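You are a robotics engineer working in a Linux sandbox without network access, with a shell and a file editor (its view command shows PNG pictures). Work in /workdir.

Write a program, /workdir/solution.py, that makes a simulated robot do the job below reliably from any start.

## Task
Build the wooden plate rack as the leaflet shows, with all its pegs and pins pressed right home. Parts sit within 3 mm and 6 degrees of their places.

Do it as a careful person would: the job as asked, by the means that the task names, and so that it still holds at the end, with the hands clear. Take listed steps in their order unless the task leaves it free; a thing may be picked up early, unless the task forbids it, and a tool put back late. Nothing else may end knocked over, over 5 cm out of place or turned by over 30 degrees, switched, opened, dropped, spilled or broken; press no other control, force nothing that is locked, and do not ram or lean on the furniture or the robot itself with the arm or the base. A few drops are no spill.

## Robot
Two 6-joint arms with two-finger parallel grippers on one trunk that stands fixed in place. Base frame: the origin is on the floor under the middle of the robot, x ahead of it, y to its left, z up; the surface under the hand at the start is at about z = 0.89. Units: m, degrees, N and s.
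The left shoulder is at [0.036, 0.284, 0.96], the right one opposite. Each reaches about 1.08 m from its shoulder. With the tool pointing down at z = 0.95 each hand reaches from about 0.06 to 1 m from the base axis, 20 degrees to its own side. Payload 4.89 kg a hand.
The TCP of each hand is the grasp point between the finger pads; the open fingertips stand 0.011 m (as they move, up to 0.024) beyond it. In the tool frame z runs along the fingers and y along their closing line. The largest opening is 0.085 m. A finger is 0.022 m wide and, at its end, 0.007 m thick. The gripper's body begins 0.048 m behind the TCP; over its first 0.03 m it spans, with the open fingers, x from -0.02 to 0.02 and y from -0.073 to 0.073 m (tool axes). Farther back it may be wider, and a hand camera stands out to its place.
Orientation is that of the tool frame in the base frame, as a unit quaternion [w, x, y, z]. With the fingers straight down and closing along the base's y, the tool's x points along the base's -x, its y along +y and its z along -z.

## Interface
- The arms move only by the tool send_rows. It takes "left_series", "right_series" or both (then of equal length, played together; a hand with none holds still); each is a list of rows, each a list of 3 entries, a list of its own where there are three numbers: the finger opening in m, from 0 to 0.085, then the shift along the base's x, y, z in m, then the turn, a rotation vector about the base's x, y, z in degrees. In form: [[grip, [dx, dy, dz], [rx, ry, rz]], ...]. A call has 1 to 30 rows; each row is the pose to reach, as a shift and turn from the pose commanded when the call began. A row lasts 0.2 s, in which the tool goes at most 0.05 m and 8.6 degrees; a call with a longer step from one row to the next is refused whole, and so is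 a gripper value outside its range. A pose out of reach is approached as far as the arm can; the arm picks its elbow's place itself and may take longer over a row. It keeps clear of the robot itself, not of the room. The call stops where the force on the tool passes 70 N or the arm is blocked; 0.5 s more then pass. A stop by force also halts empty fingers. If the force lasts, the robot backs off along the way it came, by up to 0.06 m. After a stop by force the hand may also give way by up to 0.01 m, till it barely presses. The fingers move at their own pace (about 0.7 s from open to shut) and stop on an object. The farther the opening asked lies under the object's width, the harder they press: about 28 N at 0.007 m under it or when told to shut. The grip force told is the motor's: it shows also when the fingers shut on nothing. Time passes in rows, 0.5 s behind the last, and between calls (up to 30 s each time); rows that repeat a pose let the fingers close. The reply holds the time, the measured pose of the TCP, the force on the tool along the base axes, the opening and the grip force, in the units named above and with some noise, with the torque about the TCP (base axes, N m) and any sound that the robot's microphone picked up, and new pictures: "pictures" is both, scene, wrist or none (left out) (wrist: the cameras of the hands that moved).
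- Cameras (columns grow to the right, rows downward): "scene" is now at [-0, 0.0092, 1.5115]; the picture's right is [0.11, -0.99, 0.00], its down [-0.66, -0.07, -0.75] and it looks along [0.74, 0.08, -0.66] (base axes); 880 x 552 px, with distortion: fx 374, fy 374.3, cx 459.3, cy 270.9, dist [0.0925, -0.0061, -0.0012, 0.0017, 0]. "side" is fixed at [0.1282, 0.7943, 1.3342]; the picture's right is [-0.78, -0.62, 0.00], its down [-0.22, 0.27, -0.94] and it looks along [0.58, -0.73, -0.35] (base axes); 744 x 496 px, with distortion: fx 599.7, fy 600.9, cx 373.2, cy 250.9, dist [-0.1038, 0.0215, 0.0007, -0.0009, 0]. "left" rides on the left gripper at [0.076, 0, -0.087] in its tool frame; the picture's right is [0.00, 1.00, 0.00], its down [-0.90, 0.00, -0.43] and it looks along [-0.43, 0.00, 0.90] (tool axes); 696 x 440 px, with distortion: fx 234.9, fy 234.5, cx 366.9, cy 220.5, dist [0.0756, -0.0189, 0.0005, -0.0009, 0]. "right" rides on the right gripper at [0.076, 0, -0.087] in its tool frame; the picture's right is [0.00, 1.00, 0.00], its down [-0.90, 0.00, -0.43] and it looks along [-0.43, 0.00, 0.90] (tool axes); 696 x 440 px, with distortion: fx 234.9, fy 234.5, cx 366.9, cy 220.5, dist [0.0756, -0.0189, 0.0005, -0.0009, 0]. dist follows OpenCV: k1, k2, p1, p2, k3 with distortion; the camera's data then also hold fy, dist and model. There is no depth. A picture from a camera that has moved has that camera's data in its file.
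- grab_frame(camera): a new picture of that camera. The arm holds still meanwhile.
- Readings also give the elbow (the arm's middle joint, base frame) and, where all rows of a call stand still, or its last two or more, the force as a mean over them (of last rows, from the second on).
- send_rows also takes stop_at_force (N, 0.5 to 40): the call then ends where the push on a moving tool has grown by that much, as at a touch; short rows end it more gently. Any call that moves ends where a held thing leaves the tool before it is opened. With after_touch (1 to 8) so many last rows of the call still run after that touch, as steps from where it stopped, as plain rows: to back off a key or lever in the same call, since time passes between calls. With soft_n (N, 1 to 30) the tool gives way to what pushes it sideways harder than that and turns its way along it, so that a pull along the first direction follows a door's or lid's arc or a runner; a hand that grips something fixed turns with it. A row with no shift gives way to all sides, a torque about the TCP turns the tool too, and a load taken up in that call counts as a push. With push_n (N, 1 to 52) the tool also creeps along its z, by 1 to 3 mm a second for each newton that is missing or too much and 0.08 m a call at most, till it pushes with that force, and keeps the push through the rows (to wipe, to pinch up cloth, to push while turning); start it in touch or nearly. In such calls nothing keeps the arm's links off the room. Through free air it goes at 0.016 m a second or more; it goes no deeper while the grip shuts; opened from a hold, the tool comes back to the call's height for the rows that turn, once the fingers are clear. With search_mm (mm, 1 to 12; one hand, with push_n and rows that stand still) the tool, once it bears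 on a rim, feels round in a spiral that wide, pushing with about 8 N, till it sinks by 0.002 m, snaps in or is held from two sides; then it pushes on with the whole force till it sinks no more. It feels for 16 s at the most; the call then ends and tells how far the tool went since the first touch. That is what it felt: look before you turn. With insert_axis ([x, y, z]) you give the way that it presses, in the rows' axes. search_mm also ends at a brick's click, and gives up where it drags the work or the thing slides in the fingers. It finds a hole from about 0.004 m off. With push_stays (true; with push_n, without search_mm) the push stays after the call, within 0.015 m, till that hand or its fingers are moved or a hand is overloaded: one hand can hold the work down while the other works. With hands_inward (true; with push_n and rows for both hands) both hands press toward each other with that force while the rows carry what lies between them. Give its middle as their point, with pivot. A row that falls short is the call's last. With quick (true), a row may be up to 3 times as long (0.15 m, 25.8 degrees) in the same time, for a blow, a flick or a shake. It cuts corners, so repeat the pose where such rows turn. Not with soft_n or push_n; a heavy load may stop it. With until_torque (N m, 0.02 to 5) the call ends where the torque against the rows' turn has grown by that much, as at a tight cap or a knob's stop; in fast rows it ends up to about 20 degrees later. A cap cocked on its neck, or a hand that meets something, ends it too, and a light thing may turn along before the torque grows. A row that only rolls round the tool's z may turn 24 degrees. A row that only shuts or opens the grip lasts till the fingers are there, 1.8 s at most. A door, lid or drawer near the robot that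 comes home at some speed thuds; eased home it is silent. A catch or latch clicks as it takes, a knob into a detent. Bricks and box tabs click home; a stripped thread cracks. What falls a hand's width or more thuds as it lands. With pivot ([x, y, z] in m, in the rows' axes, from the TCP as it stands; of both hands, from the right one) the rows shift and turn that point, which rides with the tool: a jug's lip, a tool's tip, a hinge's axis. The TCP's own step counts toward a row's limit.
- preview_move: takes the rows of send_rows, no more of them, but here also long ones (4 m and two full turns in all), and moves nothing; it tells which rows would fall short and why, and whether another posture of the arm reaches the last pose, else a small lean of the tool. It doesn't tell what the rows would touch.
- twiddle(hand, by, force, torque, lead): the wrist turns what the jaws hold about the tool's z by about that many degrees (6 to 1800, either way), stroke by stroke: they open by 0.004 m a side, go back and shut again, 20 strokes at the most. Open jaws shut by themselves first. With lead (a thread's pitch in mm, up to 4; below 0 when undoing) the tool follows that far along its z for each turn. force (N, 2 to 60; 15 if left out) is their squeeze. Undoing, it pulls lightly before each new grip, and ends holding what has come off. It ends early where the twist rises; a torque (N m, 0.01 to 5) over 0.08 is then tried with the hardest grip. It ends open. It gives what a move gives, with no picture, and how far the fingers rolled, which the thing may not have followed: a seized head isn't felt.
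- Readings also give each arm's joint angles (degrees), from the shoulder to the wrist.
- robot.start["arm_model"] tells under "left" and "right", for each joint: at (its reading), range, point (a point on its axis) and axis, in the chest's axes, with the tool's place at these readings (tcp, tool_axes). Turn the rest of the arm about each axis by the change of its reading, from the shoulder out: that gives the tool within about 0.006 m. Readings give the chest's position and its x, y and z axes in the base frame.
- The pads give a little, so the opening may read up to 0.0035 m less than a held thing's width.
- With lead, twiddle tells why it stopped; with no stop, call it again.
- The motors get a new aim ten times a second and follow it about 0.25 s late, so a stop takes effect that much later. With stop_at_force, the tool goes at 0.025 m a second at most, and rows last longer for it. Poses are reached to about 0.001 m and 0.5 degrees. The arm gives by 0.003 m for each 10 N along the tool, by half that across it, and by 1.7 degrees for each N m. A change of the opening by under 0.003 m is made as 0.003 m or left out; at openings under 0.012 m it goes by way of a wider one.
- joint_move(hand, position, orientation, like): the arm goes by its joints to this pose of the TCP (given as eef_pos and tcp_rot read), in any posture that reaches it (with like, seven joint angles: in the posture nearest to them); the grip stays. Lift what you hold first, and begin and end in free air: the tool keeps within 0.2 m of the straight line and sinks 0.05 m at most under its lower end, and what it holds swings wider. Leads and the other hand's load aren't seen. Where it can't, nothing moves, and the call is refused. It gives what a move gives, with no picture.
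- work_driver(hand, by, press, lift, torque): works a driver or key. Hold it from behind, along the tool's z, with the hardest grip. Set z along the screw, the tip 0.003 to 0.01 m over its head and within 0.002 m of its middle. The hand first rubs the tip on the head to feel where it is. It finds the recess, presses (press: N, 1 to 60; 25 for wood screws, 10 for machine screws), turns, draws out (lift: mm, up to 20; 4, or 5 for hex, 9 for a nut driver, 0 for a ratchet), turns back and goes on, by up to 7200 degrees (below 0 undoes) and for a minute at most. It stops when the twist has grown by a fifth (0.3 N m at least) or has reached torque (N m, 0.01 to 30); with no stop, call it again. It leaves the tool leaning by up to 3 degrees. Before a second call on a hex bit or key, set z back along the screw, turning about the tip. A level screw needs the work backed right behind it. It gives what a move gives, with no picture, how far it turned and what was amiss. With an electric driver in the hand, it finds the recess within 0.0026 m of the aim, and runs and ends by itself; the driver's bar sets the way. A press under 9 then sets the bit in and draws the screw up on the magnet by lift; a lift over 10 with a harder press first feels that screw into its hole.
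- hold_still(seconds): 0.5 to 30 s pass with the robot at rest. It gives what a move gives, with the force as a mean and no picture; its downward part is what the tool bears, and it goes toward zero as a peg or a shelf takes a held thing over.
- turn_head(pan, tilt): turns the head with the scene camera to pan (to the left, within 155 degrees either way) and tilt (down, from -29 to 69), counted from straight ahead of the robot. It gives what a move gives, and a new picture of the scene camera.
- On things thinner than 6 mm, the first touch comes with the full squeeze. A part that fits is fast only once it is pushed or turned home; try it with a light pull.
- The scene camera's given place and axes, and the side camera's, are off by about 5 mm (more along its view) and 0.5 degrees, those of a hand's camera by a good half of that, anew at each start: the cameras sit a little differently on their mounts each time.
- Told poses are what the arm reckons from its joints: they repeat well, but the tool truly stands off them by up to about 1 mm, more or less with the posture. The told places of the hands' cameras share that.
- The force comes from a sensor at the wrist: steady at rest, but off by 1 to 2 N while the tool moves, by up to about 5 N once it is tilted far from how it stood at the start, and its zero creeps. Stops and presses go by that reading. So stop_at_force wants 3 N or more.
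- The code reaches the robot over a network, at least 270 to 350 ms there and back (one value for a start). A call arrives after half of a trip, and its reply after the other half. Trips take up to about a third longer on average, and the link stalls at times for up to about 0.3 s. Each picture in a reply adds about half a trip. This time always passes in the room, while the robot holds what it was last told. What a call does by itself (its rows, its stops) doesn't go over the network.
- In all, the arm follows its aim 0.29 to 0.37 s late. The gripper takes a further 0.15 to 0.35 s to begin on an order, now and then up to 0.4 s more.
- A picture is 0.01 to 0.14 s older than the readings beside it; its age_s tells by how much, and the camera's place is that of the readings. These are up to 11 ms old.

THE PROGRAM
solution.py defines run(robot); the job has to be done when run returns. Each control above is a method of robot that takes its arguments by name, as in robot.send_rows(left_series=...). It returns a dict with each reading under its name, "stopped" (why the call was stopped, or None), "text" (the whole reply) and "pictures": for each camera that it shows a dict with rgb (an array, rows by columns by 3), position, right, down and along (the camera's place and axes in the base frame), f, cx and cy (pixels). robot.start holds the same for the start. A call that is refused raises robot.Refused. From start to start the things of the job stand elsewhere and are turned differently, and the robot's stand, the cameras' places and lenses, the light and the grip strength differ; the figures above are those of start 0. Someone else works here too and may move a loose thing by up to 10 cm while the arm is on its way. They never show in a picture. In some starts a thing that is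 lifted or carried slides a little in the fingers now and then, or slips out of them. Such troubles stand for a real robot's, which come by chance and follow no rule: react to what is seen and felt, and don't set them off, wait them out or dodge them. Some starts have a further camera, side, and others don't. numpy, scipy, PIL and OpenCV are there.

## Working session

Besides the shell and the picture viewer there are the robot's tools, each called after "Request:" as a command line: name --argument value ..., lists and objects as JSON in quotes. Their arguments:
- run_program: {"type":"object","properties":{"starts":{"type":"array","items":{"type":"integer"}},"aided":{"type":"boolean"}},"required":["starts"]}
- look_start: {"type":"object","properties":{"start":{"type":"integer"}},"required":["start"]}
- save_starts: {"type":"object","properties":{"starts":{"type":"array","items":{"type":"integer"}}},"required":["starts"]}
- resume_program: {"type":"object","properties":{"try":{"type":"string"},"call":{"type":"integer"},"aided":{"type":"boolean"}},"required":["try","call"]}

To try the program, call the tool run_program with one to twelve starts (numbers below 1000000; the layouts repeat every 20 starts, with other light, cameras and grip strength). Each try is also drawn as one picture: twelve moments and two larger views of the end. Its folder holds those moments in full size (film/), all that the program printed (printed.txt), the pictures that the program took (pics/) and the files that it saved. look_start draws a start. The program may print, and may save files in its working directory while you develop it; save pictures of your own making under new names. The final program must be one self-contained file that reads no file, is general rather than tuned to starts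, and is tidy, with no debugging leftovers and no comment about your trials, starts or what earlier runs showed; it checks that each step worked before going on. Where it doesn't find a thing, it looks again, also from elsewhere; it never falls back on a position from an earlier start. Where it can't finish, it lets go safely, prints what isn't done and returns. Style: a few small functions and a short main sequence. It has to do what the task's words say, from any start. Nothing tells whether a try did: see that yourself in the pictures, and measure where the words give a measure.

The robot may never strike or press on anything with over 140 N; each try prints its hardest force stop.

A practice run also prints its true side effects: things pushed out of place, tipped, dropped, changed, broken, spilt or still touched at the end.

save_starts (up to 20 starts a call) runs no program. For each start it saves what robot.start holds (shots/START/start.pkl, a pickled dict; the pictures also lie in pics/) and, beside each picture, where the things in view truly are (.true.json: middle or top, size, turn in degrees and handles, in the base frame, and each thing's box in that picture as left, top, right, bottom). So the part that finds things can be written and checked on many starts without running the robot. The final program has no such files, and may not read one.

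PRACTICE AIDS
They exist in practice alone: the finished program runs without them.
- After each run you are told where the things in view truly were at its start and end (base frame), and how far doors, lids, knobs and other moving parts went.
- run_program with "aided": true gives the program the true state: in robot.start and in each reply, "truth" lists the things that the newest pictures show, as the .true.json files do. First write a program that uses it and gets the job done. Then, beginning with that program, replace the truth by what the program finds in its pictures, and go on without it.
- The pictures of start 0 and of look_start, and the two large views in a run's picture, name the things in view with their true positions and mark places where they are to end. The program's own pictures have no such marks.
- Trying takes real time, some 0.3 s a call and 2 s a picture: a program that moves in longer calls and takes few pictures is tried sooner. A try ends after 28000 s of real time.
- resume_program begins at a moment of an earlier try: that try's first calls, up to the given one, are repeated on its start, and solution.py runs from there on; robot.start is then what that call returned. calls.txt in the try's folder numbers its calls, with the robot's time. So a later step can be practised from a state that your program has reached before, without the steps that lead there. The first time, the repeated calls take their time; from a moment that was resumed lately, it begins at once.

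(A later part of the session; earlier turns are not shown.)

Request:
run_program --starts '[86,87,88,89,90,91,94,95]'

```text
start 86: the program ran to its end; ended at 1018 s after 495 calls; force stops 0; side effects: none; picture: runs/035_start86/film.png
truly, at the start (base frame, m): plate rack board middle [0.615, 0.158, 0.902], turned 8.0 degrees; steel hoop middle [0.698, 0.394, 0.952], turned 0.0 degrees; steel hoop middle [0.71, -0.245, 0.951], turned 0.0 degrees; steel spoon pot middle [0.698, -0.38, 0.941], turned -90.0 degrees; long peg middle [0.547, 0.461, 0.951], turned -90.0 degrees; long peg middle [0.546, 0.395, 0.951], turned -90.0 degrees; long peg middle [0.546, 0.329, 0.951], turned -90.0 degrees; long peg middle [0.624, 0.46, 0.951], turned -90.0 degrees; long peg middle [0.623, 0.394, 0.951], turned -90.0 degrees; long peg middle [0.623, 0.328, 0.951], turned -90.0 degrees; short peg middle [0.558, -0.184, 0.929], turned -90.0 degrees; short peg middle [0.558, -0.25, 0.929], turned -90.0 degrees; short peg middle [0.558, -0.316, 0.929], turned -90.0 degrees; short peg middle [0.635, -0.184, 0.929], turned -90.0 degrees; green-tipped pin middle [0.635, -0.25, 0.946], turned -90.0 degrees; green-tipped pin middle [0.635, -0.316, 0.946], turned -90.0 degrees
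truly, at the end (base frame, m): plate rack board middle [0.537, 0.078, 0.902], turned 8.0 degrees; steel hoop middle [0.6, 0.087, 0.957], turned -172.0 degrees; steel hoop middle [0.376, 0.057, 0.957], turned -173.0 degrees; steel spoon pot middle [0.659, 0.129, 0.946], turned -83.0 degrees; long peg middle [0.419, 0.017, 0.956], turned -83.0 degrees; long peg middle [0.407, 0.106, 0.956], turned -82.0 degrees; long peg middle [0.457, 0.022, 0.956], turned -82.0 degrees; long peg middle [0.445, 0.111, 0.956], turned -83.0 degrees; long peg middle [0.494, 0.027, 0.956], turned -82.0 degrees; long peg middle [0.482, 0.116, 0.956], turned -83.0 degrees; short peg middle [0.532, 0.032, 0.934], turned -82.0 degrees; short peg middle [0.52, 0.121, 0.934], turned -82.0 degrees; short peg middle [0.57, 0.037, 0.934], turned -83.0 degrees; short peg middle [0.558, 0.126, 0.934], turned -83.0 degrees; green-tipped pin middle [0.645, 0.04, 0.951], turned -82.0 degrees; green-tipped pin middle [0.696, 0.047, 0.951], turned -83.0 degrees
The rack is built.

start 87: the program ran to its end; ended at 995 s after 494 calls; force stops 0; side effects: none; picture: runs/035_start87/film.png
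truly, at the start (base frame, m): plate rack board middle [0.505, 0.09, 0.902], turned -9.0 degrees; steel hoop middle [0.644, 0.351, 0.952], turned -3.0 degrees; steel hoop middle [0.66, -0.245, 0.951], turned 0.0 degrees; steel spoon pot middle [0.648, -0.38, 0.941], turned -90.0 degrees; long peg middle [0.496, 0.425, 0.951], turned -93.0 degrees; long peg middle [0.493, 0.359, 0.951], turned -93.0 degrees; long peg middle [0.489, 0.293, 0.951], turned -93.0 degrees; long peg middle [0.573, 0.421, 0.951], turned -93.0 degrees; long peg middle [0.57, 0.355, 0.951], turned -93.0 degrees; long peg middle [0.566, 0.289, 0.951], turned -93.0 degrees; short peg middle [0.508, -0.184, 0.929], turned -90.0 degrees; short peg middle [0.508, -0.25, 0.929], turned -90.0 degrees; short peg middle [0.508, -0.316, 0.929], turned -90.0 degrees; short peg middle [0.585, -0.184, 0.929], turned -90.0 degrees; green-tipped pin middle [0.585, -0.25, 0.946], turned -90.0 degrees; green-tipped pin middle [0.585, -0.316, 0.946], turned -90.0 degrees
truly, at the end (base frame, m): plate rack board middle [0.505, 0.09, 0.902], turned -9.0 degrees; steel hoop middle [0.569, 0.079, 0.957], turned -9.0 degrees; steel hoop middle [0.345, 0.115, 0.957], turned -9.0 degrees; steel spoon pot middle [0.638, 0.103, 0.946], turned -99.0 degrees; long peg middle [0.375, 0.065, 0.956], turned -100.0 degrees; long peg middle [0.389, 0.154, 0.956], turned -99.0 degrees; long peg middle [0.412, 0.059, 0.956], turned -99.0 degrees; long peg middle [0.427, 0.148, 0.956], turned -99.0 degrees; long peg middle [0.45, 0.053, 0.956], turned -99.0 degrees; long peg middle [0.464, 0.142, 0.956], turned -99.0 degrees; short peg middle [0.487, 0.047, 0.934], turned -98.0 degrees; short peg middle [0.502, 0.136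, 0.934], turned -106.0 degrees; short peg middle [0.525, 0.041, 0.934], turned -99.0 degrees; short peg middle [0.539, 0.13, 0.934], turned -91.0 degrees; green-tipped pin middle [0.599, 0.022, 0.951], turned -99.0 degrees; green-tipped pin middle [0.649, 0.014, 0.951], turned -99.0 degrees
A hoop sits 7 mm off in the fingers; allowing for that.
The rack is built.

start 88: the program ran to its end; ended at 1142 s after 539 calls; force stops 0; side effects: none; picture: runs/035_start88/film.png
truly, at the start (base frame, m): plate rack board middle [0.575, 0.013, 0.902], turned 52.0 degrees; steel hoop middle [0.672, 0.361, 0.952], turned 1.0 degrees; steel hoop middle [0.71, -0.295, 0.951], turned 0.0 degrees; steel spoon pot middle [0.698, -0.43, 0.941], turned -90.0 degrees; long peg middle [0.518, 0.424, 0.951], turned -89.0 degrees; long peg middle [0.52, 0.358, 0.951], turned -89.0 degrees; long peg middle [0.521, 0.292, 0.951], turned -89.0 degrees; long peg middle [0.595, 0.426, 0.951], turned -89.0 degrees; long peg middle [0.597, 0.36, 0.951], turned -89.0 degrees; long peg middle [0.598, 0.294, 0.951], turned -89.0 degrees; short peg middle [0.558, -0.234, 0.929], turned -90.0 degrees; short peg middle [0.558, -0.3, 0.929], turned -90.0 degrees; short peg middle [0.558, -0.366, 0.929], turned -90.0 degrees; short peg middle [0.635, -0.234, 0.929], turned -90.0 degrees; green-tipped pin middle [0.635, -0.3, 0.946], turned -90.0 degrees; green-tipped pin middle [0.635, -0.366, 0.946], turned -90.0 degrees
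truly, at the end (base frame, m): plate rack board middle [0.55, 0.007, 0.902], turned 55.0 degrees; steel hoop middle [0.587, 0.059, 0.957], turned -125.0 degrees; steel hoop middle [0.458, -0.127, 0.957], turned -125.0 degrees; steel spoon pot middle [0.596, 0.132, 0.946], turned -34.0 degrees; long peg middle [0.516, -0.122, 0.956], turned -35.0 degrees; long peg middle [0.442, -0.071, 0.956], turned -15.0 degrees; long peg middle [0.538, -0.091, 0.956], turned -35.0 degrees; long peg middle [0.464, -0.039, 0.956], turned 31.0 degrees; long peg middle [0.559, -0.059, 0.956], turned -35.0 degrees; long peg middle [0.485, -0.008, 0.956], turned -12.0 degrees; short peg middle [0.581, -0.028, 0.934], turned -35.0 degrees; short peg middle [0.507, 0.023, 0.934], turned -43.0 degrees; short peg middle [0.603, 0.003, 0.934], turned -35.0 degrees; short peg middle [0.529, 0.054, 0.934], turned -46.0 degrees; green-tipped pin middle [0.651, 0.062, 0.951], turned -35.0 degrees; green-tipped pin middle [0.68, 0.103, 0.951], turned -35.0 degrees
A long peg is not in yet; trying again.
A long peg is neither in the hand nor upright on its tray; looking for it.
The rack is built.

start 89: the program ran to its end; ended at 976 s after 488 calls; force stops 0; side effects: none; picture: runs/035_start89/film.png
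truly, at the start (base frame, m): plate rack board middle [0.541, 0.02, 0.902], turned -45.0 degrees; steel hoop middle [0.645, 0.344, 0.952], turned 2.0 degrees; steel hoop middle [0.66, -0.295, 0.951], turned 0.0 degrees; steel spoon pot middle [0.648, -0.43, 0.941], turned -90.0 degrees; long peg middle [0.491, 0.406, 0.951], turned -88.0 degrees; long peg middle [0.493, 0.34, 0.951], turned -88.0 degrees; long peg middle [0.495, 0.274, 0.951], turned -88.0 degrees; long peg middle [0.568, 0.408, 0.951], turned -88.0 degrees; long peg middle [0.57, 0.342, 0.951], turned -88.0 degrees; long peg middle [0.572, 0.276, 0.951], turned -88.0 degrees; short peg middle [0.508, -0.234, 0.929], turned -90.0 degrees; short peg middle [0.508, -0.3, 0.929], turned -90.0 degrees; short peg middle [0.508, -0.366, 0.929], turned -90.0 degrees; short peg middle [0.585, -0.234, 0.929], turned -90.0 degrees; green-tipped pin middle [0.585, -0.3, 0.946], turned -90.0 degrees; green-tipped pin middle [0.585, -0.366, 0.946], turned -90.0 degrees
truly, at the end (base frame, m): plate rack board middle [0.541, 0.02, 0.902], turned -45.0 degrees; steel hoop middle [0.427, 0.135, 0.957], turned -45.0 degrees; steel hoop middle [0.586, -0.025, 0.957], turned -45.0 degrees; steel spoon pot middle [0.655, -0.047, 0.946], turned -135.0 degrees; long peg middle [0.421, 0.078, 0.956], turned -136.0 degrees; long peg middle [0.485, 0.141, 0.956], turned -135.0 degrees; long peg middle [0.448, 0.051, 0.956], turned -135.0 degrees; long peg middle [0.512, 0.114, 0.956], turned -135.0 degrees; long peg middle [0.475, 0.024, 0.956], turned -136.0 degrees; long peg middle [0.539, 0.087, 0.956], turned -135.0 degrees; short peg middle [0.501, -0.003, 0.934], turned -136.0 degrees; short peg middle [0.565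, 0.06, 0.934], turned -135.0 degrees; short peg middle [0.528, -0.03, 0.934], turned -136.0 degrees; short peg middle [0.592, 0.033, 0.934], turned -136.0 degrees; green-tipped pin middle [0.576, -0.089, 0.951], turned -135.0 degrees; green-tipped pin middle [0.612, -0.125, 0.951], turned -135.0 degrees
The rack is built.

start 90: the program ran to its end; ended at 973 s after 498 calls; force stops 0; side effects: none; picture: runs/035_start90/film.png
truly, at the start (base frame, m): plate rack board middle [0.596, -0.004, 0.902], turned 157.0 degrees; steel hoop middle [0.737, 0.277, 0.952], turned -8.0 degrees; steel hoop middle [0.76, -0.345, 0.951], turned 0.0 degrees; steel spoon pot middle [0.748, -0.48, 0.941], turned -90.0 degrees; long peg middle [0.595, 0.363, 0.951], turned -98.0 degrees; long peg middle [0.586, 0.298, 0.951], turned -98.0 degrees; long peg middle [0.577, 0.233, 0.951], turned -98.0 degrees; long peg middle [0.671, 0.353, 0.951], turned -98.0 degrees; long peg middle [0.662, 0.287, 0.951], turned -98.0 degrees; long peg middle [0.653, 0.222, 0.951], turned -98.0 degrees; short peg middle [0.608, -0.284, 0.929], turned -90.0 degrees; short peg middle [0.608, -0.35, 0.929], turned -90.0 degrees; short peg middle [0.608, -0.416, 0.929], turned -90.0 degrees; short peg middle [0.685, -0.284, 0.929], turned -90.0 degrees; green-tipped pin middle [0.685, -0.35, 0.946], turned -90.0 degrees; green-tipped pin middle [0.685, -0.416, 0.946], turned -90.0 degrees
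truly, at the end (base frame, m): plate rack board middle [0.558, 0.019, 0.902], turned 156.0 degrees; steel hoop middle [0.706, -0.047, 0.957], turned -24.0 degrees; steel hoop middle [0.499, 0.045, 0.957], turned -24.0 degrees; steel spoon pot middle [0.428, 0.041, 0.946], turned -113.0 degrees; long peg middle [0.69, 0.01, 0.956], turned -114.0 degrees; long peg middle [0.654, -0.073, 0.956], turned -114.0 degrees; long peg middle [0.656, 0.025, 0.956], turned -114.0 degrees; long peg middle [0.619, -0.057, 0.956], turned -114.0 degrees; long peg middle [0.621, 0.041, 0.956], turned -114.0 degrees; long peg middle [0.584, -0.042, 0.956], turned -114.0 degrees; short peg middle [0.586, 0.056, 0.934], turned -114.0 degrees; short peg middle [0.55, -0.026, 0.934], turned -114.0 degrees; short peg middle [0.552, 0.072, 0.934], turned -114.0 degrees; short peg middle [0.515, -0.011, 0.934], turned -114.0 degrees; green-tipped pin middle [0.485, 0.109, 0.951], turned -114.0 degrees; green-tipped pin middle [0.439, 0.13, 0.951], turned -114.0 degrees
A hoop sits 6 mm off in the fingers; allowing for that.
The rack is built.

start 91: the program ran to its end; ended at 1009 s after 488 calls; force stops 0; side effects: none; picture: runs/035_start91/film.png
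truly, at the start (base frame, m): plate rack board middle [0.625, 0.127, 0.902], turned 164.0 degrees; steel hoop middle [0.741, 0.435, 0.952], turned -2.0 degrees; steel hoop middle [0.76, -0.195, 0.951], turned 0.0 degrees; steel spoon pot middle [0.748, -0.33, 0.941], turned -90.0 degrees; long peg middle [0.591, 0.505, 0.951], turned -92.0 degrees; long peg middle [0.589, 0.439, 0.951], turned -92.0 degrees; long peg middle [0.587, 0.373, 0.951], turned -92.0 degrees; long peg middle [0.668, 0.503, 0.951], turned -92.0 degrees; long peg middle [0.666, 0.437, 0.951], turned -92.0 degrees; long peg middle [0.664, 0.371, 0.951], turned -92.0 degrees; short peg middle [0.608, -0.134, 0.929], turned -90.0 degrees; short peg middle [0.608, -0.2, 0.929], turned -90.0 degrees; short peg middle [0.608, -0.266, 0.929], turned -90.0 degrees; short peg middle [0.685, -0.134, 0.929], turned -90.0 degrees; green-tipped pin middle [0.685, -0.2, 0.946], turned -90.0 degrees; green-tipped pin middle [0.685, -0.266, 0.946], turned -90.0 degrees
truly, at the end (base frame, m): plate rack board middle [0.625, 0.127, 0.902], turned 164.0 degrees; steel hoop middle [0.781, 0.081, 0.957], turned -16.0 degrees; steel hoop middle [0.564, 0.144, 0.957], turned -16.0 degrees; steel spoon pot middle [0.492, 0.13, 0.946], turned -106.0 degrees; long peg middle [0.758, 0.135, 0.956], turned -106.0 degrees; long peg middle [0.733, 0.049, 0.956], turned -105.0 degrees; long peg middle [0.722, 0.146, 0.956], turned -135.0 degrees; long peg middle [0.697, 0.059, 0.956], turned -106.0 degrees; long peg middle [0.685, 0.156, 0.956], turned -105.0 degrees; long peg middle [0.66, 0.07, 0.956], turned -106.0 degrees; short peg middle [0.649, 0.167, 0.934], turned -106.0 degrees; short peg middle [0.624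, 0.08, 0.934], turned -131.0 degrees; short peg middle [0.612, 0.177, 0.934], turned -105.0 degrees; short peg middle [0.587, 0.091, 0.934], turned -106.0 degrees; green-tipped pin middle [0.541, 0.205, 0.951], turned -106.0 degrees; green-tipped pin middle [0.493, 0.219, 0.951], turned -106.0 degrees
The rack is built.

start 94: the program ran to its end; ended at 995 s after 489 calls; force stops 0; side effects: none; picture: runs/035_start94/film.png
truly, at the start (base frame, m): plate rack board middle [0.513, 0.007, 0.902], turned -165.0 degrees; steel hoop middle [0.652, 0.351, 0.952], turned 5.0 degrees; steel hoop middle [0.66, -0.295, 0.951], turned 0.0 degrees; steel spoon pot middle [0.648, -0.43, 0.941], turned -90.0 degrees; long peg middle [0.495, 0.403, 0.951], turned -85.0 degrees; long peg middle [0.501, 0.337, 0.951], turned -85.0 degrees; long peg middle [0.507, 0.272, 0.951], turned -85.0 degrees; long peg middle [0.572, 0.41, 0.951], turned -85.0 degrees; long peg middle [0.578, 0.344, 0.951], turned -85.0 degrees; long peg middle [0.584, 0.279, 0.951], turned -85.0 degrees; short peg middle [0.508, -0.234, 0.929], turned -90.0 degrees; short peg middle [0.508, -0.3, 0.929], turned -90.0 degrees; short peg middle [0.508, -0.366, 0.929], turned -90.0 degrees; short peg middle [0.585, -0.234, 0.929], turned -90.0 degrees; green-tipped pin middle [0.585, -0.3, 0.946], turned -90.0 degrees; green-tipped pin middle [0.585, -0.366, 0.946], turned -90.0 degrees
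truly, at the end (base frame, m): plate rack board middle [0.513, 0.007, 0.902], turned -165.0 degrees; steel hoop middle [0.668, 0.051, 0.957], turned -165.0 degrees; steel hoop middle [0.451, -0.01, 0.957], turned -165.0 degrees; steel spoon pot middle [0.398, -0.06, 0.946], turned -74.0 degrees; long peg middle [0.621, 0.084, 0.956], turned -73.0 degrees; long peg middle [0.645, -0.003, 0.956], turned -75.0 degrees; long peg middle [0.584, 0.074, 0.956], turned -75.0 degrees; long peg middle [0.608, -0.013, 0.956], turned -74.0 degrees; long peg middle [0.548, 0.064, 0.956], turned -75.0 degrees; long peg middle [0.572, -0.023, 0.956], turned -74.0 degrees; short peg middle [0.511, 0.054, 0.934], turned -73.0 degrees; short peg middle [0.535, -0.033, 0.934], turned -75.0 degrees; short peg middle [0.474, 0.044, 0.934], turned -74.0 degrees; short peg middle [0.498, -0.043, 0.934], turned -74.0 degrees; green-tipped pin middle [0.399, 0.03, 0.951], turned -76.0 degrees; green-tipped pin middle [0.351, 0.016, 0.951], turned -75.0 degrees
The rack is built.

start 95: the program ran to its end; ended at 1000 s after 486 calls; force stops 0; side effects: none; picture: runs/035_start95/film.png
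truly, at the start (base frame, m): plate rack board middle [0.604, 0.124, 0.902], turned -92.0 degrees; steel hoop middle [0.705, 0.441, 0.952], turned 1.0 degrees; steel hoop middle [0.71, -0.195, 0.951], turned 0.0 degrees; steel spoon pot middle [0.698, -0.33, 0.941], turned -90.0 degrees; long peg middle [0.552, 0.505, 0.951], turned -89.0 degrees; long peg middle [0.553, 0.439, 0.951], turned -89.0 degrees; long peg middle [0.553, 0.373, 0.951], turned -89.0 degrees; long peg middle [0.629, 0.506, 0.951], turned -89.0 degrees; long peg middle [0.63, 0.44, 0.951], turned -89.0 degrees; long peg middle [0.63, 0.374, 0.951], turned -89.0 degrees; short peg middle [0.558, -0.134, 0.929], turned -90.0 degrees; short peg middle [0.558, -0.2, 0.929], turned -90.0 degrees; short peg middle [0.558, -0.266, 0.929], turned -90.0 degrees; short peg middle [0.635, -0.134, 0.929], turned -90.0 degrees; green-tipped pin middle [0.635, -0.2, 0.946], turned -90.0 degrees; green-tipped pin middle [0.635, -0.266, 0.946], turned -90.0 degrees
truly, at the end (base frame, m): plate rack board middle [0.604, 0.124, 0.902], turned -92.0 degrees; steel hoop middle [0.608, 0.286, 0.957], turned -92.0 degrees; steel hoop middle [0.602, 0.06, 0.957], turned -92.0 degrees; steel spoon pot middle [0.634, -0.005, 0.946], turned -1.0 degrees; long peg middle [0.563, 0.25, 0.956], turned -2.0 degrees; long peg middle [0.653, 0.247, 0.956], turned -2.0 degrees; long peg middle [0.562, 0.212, 0.956], turned -2.0 degrees; long peg middle [0.651, 0.209, 0.956], turned -2.0 degrees; long peg middle [0.56, 0.174, 0.956], turned -2.0 degrees; long peg middle [0.65, 0.171, 0.956], turned -1.0 degrees; short peg middle [0.559, 0.136, 0.934], turned -2.0 degrees; short peg middle [0.649, 0.133, 0.934],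 turned -36.0 degrees; short peg middle [0.558, 0.098, 0.934], turned -23.0 degrees; short peg middle [0.648, 0.095, 0.934], turned -2.0 degrees; green-tipped pin middle [0.548, 0.023, 0.951], turned -2.0 degrees; green-tipped pin middle [0.547, -0.028, 0.951], turned -2.0 degrees
The rack is built.
```

```bash
cd /workdir && cat final.sh && cat runs/035_start88/log.txt | head -150; grep -h lean runs/035*/log.txt | head -60
```

```text
#!/bin/bash
cd /workdir; cat src/a_vision.py src/b_hand.py src/c_job.py | grep -v '#DEV' > solution.py; python3 -c "import solution"; awk 'length>120 {print "long: "FNR}' solution.py; python3 -m pyflakes solution.py 2>/dev/null; wc -l solution.py
survey [0.59 0.37 0.45]
calib [16, 16, 14, 16] [1.4, -0.3, -2.8] [0.14 0.08 0.07] [575.8, 13.7] 52.23 [0.07 0.16]
calib [16, 16, 14, 16] [2.5, 1.0, -4.7] [-0.04 -0.04 -0.24] [574.5, 12.8] 51.95 [0.08 0.16]
  board [-1.2, 0.1] 0.0 0.32 0.32 
drag left [-30.0, -5.0, 0.0] w 0.0168
  board [8.0, -1.1] 2.08 0.53 0.53 MOVED
long peg tray [-1.3, -10.8] -0.6 0.31 part [0, 0] 0.44 slack [-1.2, -0.8, 0.0]
long peg tray [0.0, -0.1] 0.0 0.32 part [0, 0] 0.44 slack [-1.1, -0.8, 0.0]
  hover [-0.3, 0.4] 0.40 long peg
  board [1.1, -0.1] 0.09 0.31 0.31 
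  tip [-1.0, -0.6, 100.6] 0.21 0.21 far [0.0, 0.0] hole [0.2, 0.4] 0.63
  touch True 0.4 [-0.6, 0.0, 1.2]
  tip [-0.7, -0.6, 100.2] 0.21 0.21 far [0.0, 0.0] hole [-0.1, -0.0] 0.63
  in 11.1 xy [0.2, -0.2] [0.0, -0.3, -0.6] True
   note left  ['heard: snap'] [517.3, -121.7, 999.4] 0.012 135.6
  pushed 15.8 [-1.2, 0.4, 11.1]
  press 0.1 -0.2 [-1.1, 0.1, 30.9]
long peg tray [0.5, 0.2] -0.1 0.34 part [0, 0] 0.44 slack [-1.2, -0.5, 0.0]
  hover [-0.3, -0.1] 0.41 long peg
  board [0.0, -0.6] -0.05 0.28 0.28 
  tip [-0.5, -0.5, 100.3] 0.24 0.24 far [0.0, 0.0] hole [-0.2, -0.1] 0.64
  touch True 0.1 [-0.3, 0.0, 0.7]
  tip [-0.5, -0.3, 100.2] 0.25 0.25 far [0.0, 0.0] hole [0.1, -0.1] 0.63
  in 1.7 xy [0.3, -0.4] [-0.8, -0.1, 1.1] True
  SEARCH 12.2 xy [0.7, -0.3] [-0.4, 0.3, 0.6]
   note left  ['heard: snap'] [446.0, -69.7, 998.8] 0.012 200.7
  pushed 16.4 [-1.5, 1.2, 12.6]
  press 0.5 -0.4 [-0.1, 0.2, 32.9]
long peg tray [0.2, -0.1] -0.1 0.33 part [0, 0] 0.45 slack [-1.4, -0.7, 0.0]
  hover [-0.4, 0.1] 0.43 long peg
  board [0.2, 0.3] -0.09 0.31 0.32 
  tip [-1.3, -0.6, 101.2] 0.14 0.14 far [0.0, 0.0] hole [0.1, 0.4] 0.63
  touch True 0.2 [-0.8, 0.4, 0.5]
  tip [-1.4, -0.6, 101.0] 0.14 0.14 far [0.0, 0.0] hole [-0.0, -0.1] 0.62
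  in 11.4 xy [0.4, 0.1] [0.9, -0.3, -0.9] True
   note left  ['heard: snap'] [538.8, -90.6, 1000.2] 0.012 262.0
  pushed 15.8 [-0.8, 1.0, 11.7]
  press 0.4 -0.2 [-0.5, -0.1, 32.8]
long peg tray [-0.6, 0.3] 0.1 0.43 part [0, 0] 0.42 slack [-1.3, -1.0, 0.0]
  hover [-0.3, 0.3] 0.39 long peg
   note left stopped in row 19 (left hand): the held thing left the tool; the commanded pose is now the measured one [] [483.2, -48.7, 1132.8] 0.0 301.5
  board [-0.0, -0.6] -0.05 0.33 0.34 
  RETRY
long peg tray [-0.2, 0.5] 0.1 0.40 part [0, 0] 0.00 slack [-1.3, -0.8, 0.0]
long peg tray [-0.4, 0.0] 0.1 0.39 part [0, 0] 0.00 slack [-1.4, -0.6, 0.0]
  seek True [483.3, -48.0, 971.9] [-0. -0.  1.] 0.17
  seek True [483.5, -47.7, 972.0] [ 0.01  0.01 -1.  ] 0.23
  grip left 0.0 [483.0, -48.0, 1015.5] yaw -2 tilt 1 gap 12.6 cost -0.57
  took 0.5 0.012 [-0.7, -0.2, 0.6]
  board [0.0, -0.1] 0.09 0.31 0.31 
  tip [1.0, -0.6, 101.0] 0.19 0.19 far [0.0, 0.0] hole [-0.5, -0.3] 0.54
  touch True -0.3 [-0.6, 0.2, 0.7]
  tip [0.6, -0.6, 101.3] 0.18 0.18 far [0.0, 0.0] hole [-0.2, -0.1] 0.52
  in 1.6 xy [0.5, 0.2] [-0.5, -0.1, 0.7] True
  SEARCH 11.9 xy [0.7, 0.9] [-0.1, -0.2, 1.1]
   note left  ['heard: snap'] [468.0, -36.2, 999.9] 0.012 413.9
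  pushed 16.4 [-1.8, 0.8, 12.3]
  press 0.2 -0.5 [-1.1, 0.3, 33.5]
long peg tray [0.7, 0.0] -0.1 0.46 part [0, 0] 0.40 slack [-1.5, -0.5, 0.0]
  hover [-0.5, -0.2] 0.36 long peg
  board [-0.7, 0.4] -0.05 0.34 0.36 
  tip [0.3, -0.2, 100.1] 0.20 0.20 far [0.0, 0.0] hole [-0.0, 0.3] 0.62
  touch True -0.1 [-0.6, 0.3, 1.0]
  tip [0.2, -0.2, 100.2] 0.23 0.23 far [0.0, 0.0] hole [0.1, 0.0] 0.61
  in 11.4 xy [0.7, 0.3] [-0.1, -0.8, -1.1] True
   note left  ['heard: snap'] [562.8, -58.8, 999.2] 0.012 475.4
  pushed 16.0 [-1.7, 1.3, 10.6]
  press 0.4 -0.4 [-0.7, 0.4, 32.9]
long peg tray [0.6, -0.2] 0.0 0.46 part [0, 0] 0.39 slack [-1.6, -0.9, 0.0]
  hover [-0.0, 0.1] 0.37 long peg
  board [0.1, -0.4] 0.04 0.33 0.34 
  tip [0.1, -0.6, 100.8] 0.23 0.23 far [0.0, 0.0] hole [0.1, -0.4] 0.57
  touch True 0.1 [-0.4, 0.0, 0.7]
  tip [-0.1, -0.6, 100.7] 0.22 0.22 far [0.0, 0.0] hole [0.1, -0.2] 0.54
  in 11.9 xy [-0.1, 0.1] [-0.6, -0.3, -0.4] True
   note left  ['heard: snap'] [489.3, -7.8, 999.8] 0.012 537.6
  pushed 15.9 [-1.5, 0.7, 9.8]
  press 0.6 -0.2 [-1.2, 0.4, 32.0]
short peg tray [1.2, -9.2] -0.3 0.37 part [0, 0] 0.51 slack [-0.7, 1.2, 0.0]
  hover [-0.1, -0.1] 0.57 short peg
  board [0.6, 1.7] 0.3 0.35 0.35 
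  tip [-0.7, 0.2, 55.9] 0.39 0.39 far [0.0, 0.0] hole [-0.1, 0.2] 0.68
  touch True -0.1 [0.4, 0.0, -0.2]
  tip [-0.5, 0.3, 56.0] 0.39 0.39 far [0.0, 0.0] hole [0.1, -0.1] 0.67
  in 11.9 xy [0.0, 0.3] [1.0, -0.1, -1.2] True
   note right  ['heard: snap'] [585.0, -27.3, 954.9] 0.012 598.3
  pushed 16.1 [-1.4, -1.1, 9.8]
  press 0.4 -0.4 [-0.7, -0.8, 33.3]
  board [-2.6, -0.9] -0.27 0.26 0.42 
drag left [-10.0, 0.0, 0.0] w 0.0168
  board [5.3, -1.0] 1.0 0.41 0.46 MOVED
short peg tray [-0.1, -0.1] 0.1 0.41 part [0, 0] 0.51 slack [-1.0, 1.5, 0.0]
  hover [0.1, 0.4] 0.57 short peg
  board [1.5, 1.2] 0.15 0.38 0.38 
  tip [-0.9, 0.3, 55.7] 0.36 0.36 far [0.0, 0.0] hole [0.3, 0.3] 0.64
  touch True 0.3 [0.6, -0.1, 0.0]
  tip [-0.7, 0.3, 55.4] 0.35 0.35 far [0.0, 0.0] hole [-0.1, 0.1] 0.64
  in 1.1 xy [0.2, -0.2] [0.9, -0.5, -0.3] True
  SEARCH 11.9 xy [0.6, 0.2] [0.9, -0.1, 0.2]
   note right  ['heard: snap'] [507.4, 23.0, 954.3] 0.012 689.4
  pushed 16.1 [-1.7, -1.5, 12.9]
  press 0.2 -0.5 [0.2, -0.4, 31.0]
short peg tray [0.1, 0.0] -0.1 0.38 part [0, 0] 0.53 slack [-1.0, 1.5, 0.0]
  hover [-0.6, 0.4] 0.60 short peg
  board [0.4, -0.3] 0.16 0.28 0.31 
  tip [-0.6, 0.5, 56.1] 0.38 0.38 far [0.0, 0.0] hole [0.3, 0.6] 0.67
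  touch True -0.2 [0.8, 0.2, -0.5]
  tip [-0.8, 0.5, 56.3] 0.38 0.38 far [0.0, 0.0] hole [-0.1, -0.0] 0.68
  in 1.4 xy [0.4, 0.1] [1.1, 0.5, 0.0] True
  SEARCH 12.1 xy [0.5, 0.7] [1.3, 0.3, 0.3]
   note right  ['heard: snap'] [603.2, 3.1, 955.0] 0.012 754.5
  pushed 16.3 [-0.8, -1.3, 10.8]
  press 0.3 -0.5 [0.0, -0.3, 31.6]
short peg tray [0.5, -0.0] -0.1 0.48 part [0, 0] 0.48 slack [-1.0, 1.3, 0.0]
  hover [-1.0, 0.1] 0.53 short peg
  board [0.6, -0.1] -0.19 0.32 0.33 
  tip [-0.0, 0.5, 56.0] 0.33 0.33 far [0.0, 0.0] hole [-0.1, 0.6] 0.67
  touch True -0.1 [0.4, -0.1, 0.7]
  tip [-0.0, 0.2, 56.1] 0.35 0.35 far [0.0, 0.0] hole [0.2, 0.1] 0.66
  in 1.5 xy [0.4, -0.3] [1.2, 0.4, 0.4] True
  SEARCH 32.1 xy [0.2, 0.2] [1.3, 0.0, 0.9]
  pushed 32.1 [1.3, 0.0, 0.9]
   note right  ['heard: snap'] [529.8, 55.4, 991.8] 0.0 829.6
  press 5.1 -0.4 [-0.5, -1.5, 32.2]
hoop tray [-0.5, 0.2] -0.1 0.51 part [0, 0] 0.31 slack [-0.7, -1.1, 0.0]
  hover [-0.3, 1.2] 0.29 hoop
  board [-1.4, -0.7] -0.15 0.44 0.46 
  tip [-0.6, 1.2, 110.4] 0.25 0.25 far [0.0, 0.0] hole [-0.3, -0.2] 0.33
  touch True -0.1 [-0.8, 0.0, 0.4]
  tip [-0.6, 1.2, 110.5] 0.24 0.24 far [0.0, 0.0] hole [0.0, 0.0] 0.33
  in 16.1 xy [-0.2, -0.2] [-0.4, -0.2, 0.9] True
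  pushed 16.1 [-0.4, -0.2, 0.9]
  press -0.5 -0.5 [-0.4, -0.4, 0.6]
  lean [0.7, -0.1] 0.46
hoop tray [-0.1, -0.2] -0.1 0.50 part [0, 0] 0.33 slack [-0.5, 1.1, 0.0]
  hover [-0.9, 0.9] 0.31 hoop
  board [1.3, 0.4] 0.24 0.42 0.45 
  tip [-0.0, 0.7, 110.7] 0.25 0.25 far [0.0, 0.0] hole [0.2, 0.6] 0.44
  touch True -0.0 [0.8, -0.6, -0.2]
  tip [-0.5, 0.3, 110.7] 0.25 0.25 far [0.0, 0.0] hole [0.2, -0.1] 0.41
  in 15.8 xy [0.2, 0.0] [0.7, -0.4, -0.4] True
  pushed 15.8 [0.7, -0.4, -0.4]
  press -0.5 -0.5 [1.0, -0.1, -0.1]
  lean [0.4, -0.4] 0.50
spoon pot tray [-0.0, 1.9] 0.1 0.43 part [0, 0] 0.53 slack [-1.1, 1.4, 0.0]
  yaw 0.0
  hover [-0.8, 0.4] 0.43 spoon pot
  board [0.6, -1.1] 0.14 0.18 0.31 
  tip [1.6, 0.1, 75.4] 0.17 0.17 far [0.0, 0.0] hole [0.2, 0.3] 0.50
  touch True -2.4 [1.2, -0.3, -0.4]
  lean [-0.1, 0.6] 0.39
  lean [-0.1, -1.9] 0.48
  lean [-0.1, 0.7] 0.38
  lean [-0.5, 0.4] 0.42
  lean [0.7, -0.1] 0.46
  lean [0.4, -0.4] 0.50
  lean [-0.1, 0.6] 0.38
  lean [-0.2, -0.5] 0.41
  lean [-0.8, 0.7] 0.39
  lean [-0.1, 1.2] 0.42
  lean [-0.4, -0.3] 0.42
  lean [0.4, -1.1] 0.44
  lean [-0.2, -1.2] 0.45
  lean [0.3, 1.9] 0.43
  lean [-0.0, 0.4] 0.45
  lean [0.1, 0.8] 0.49
```

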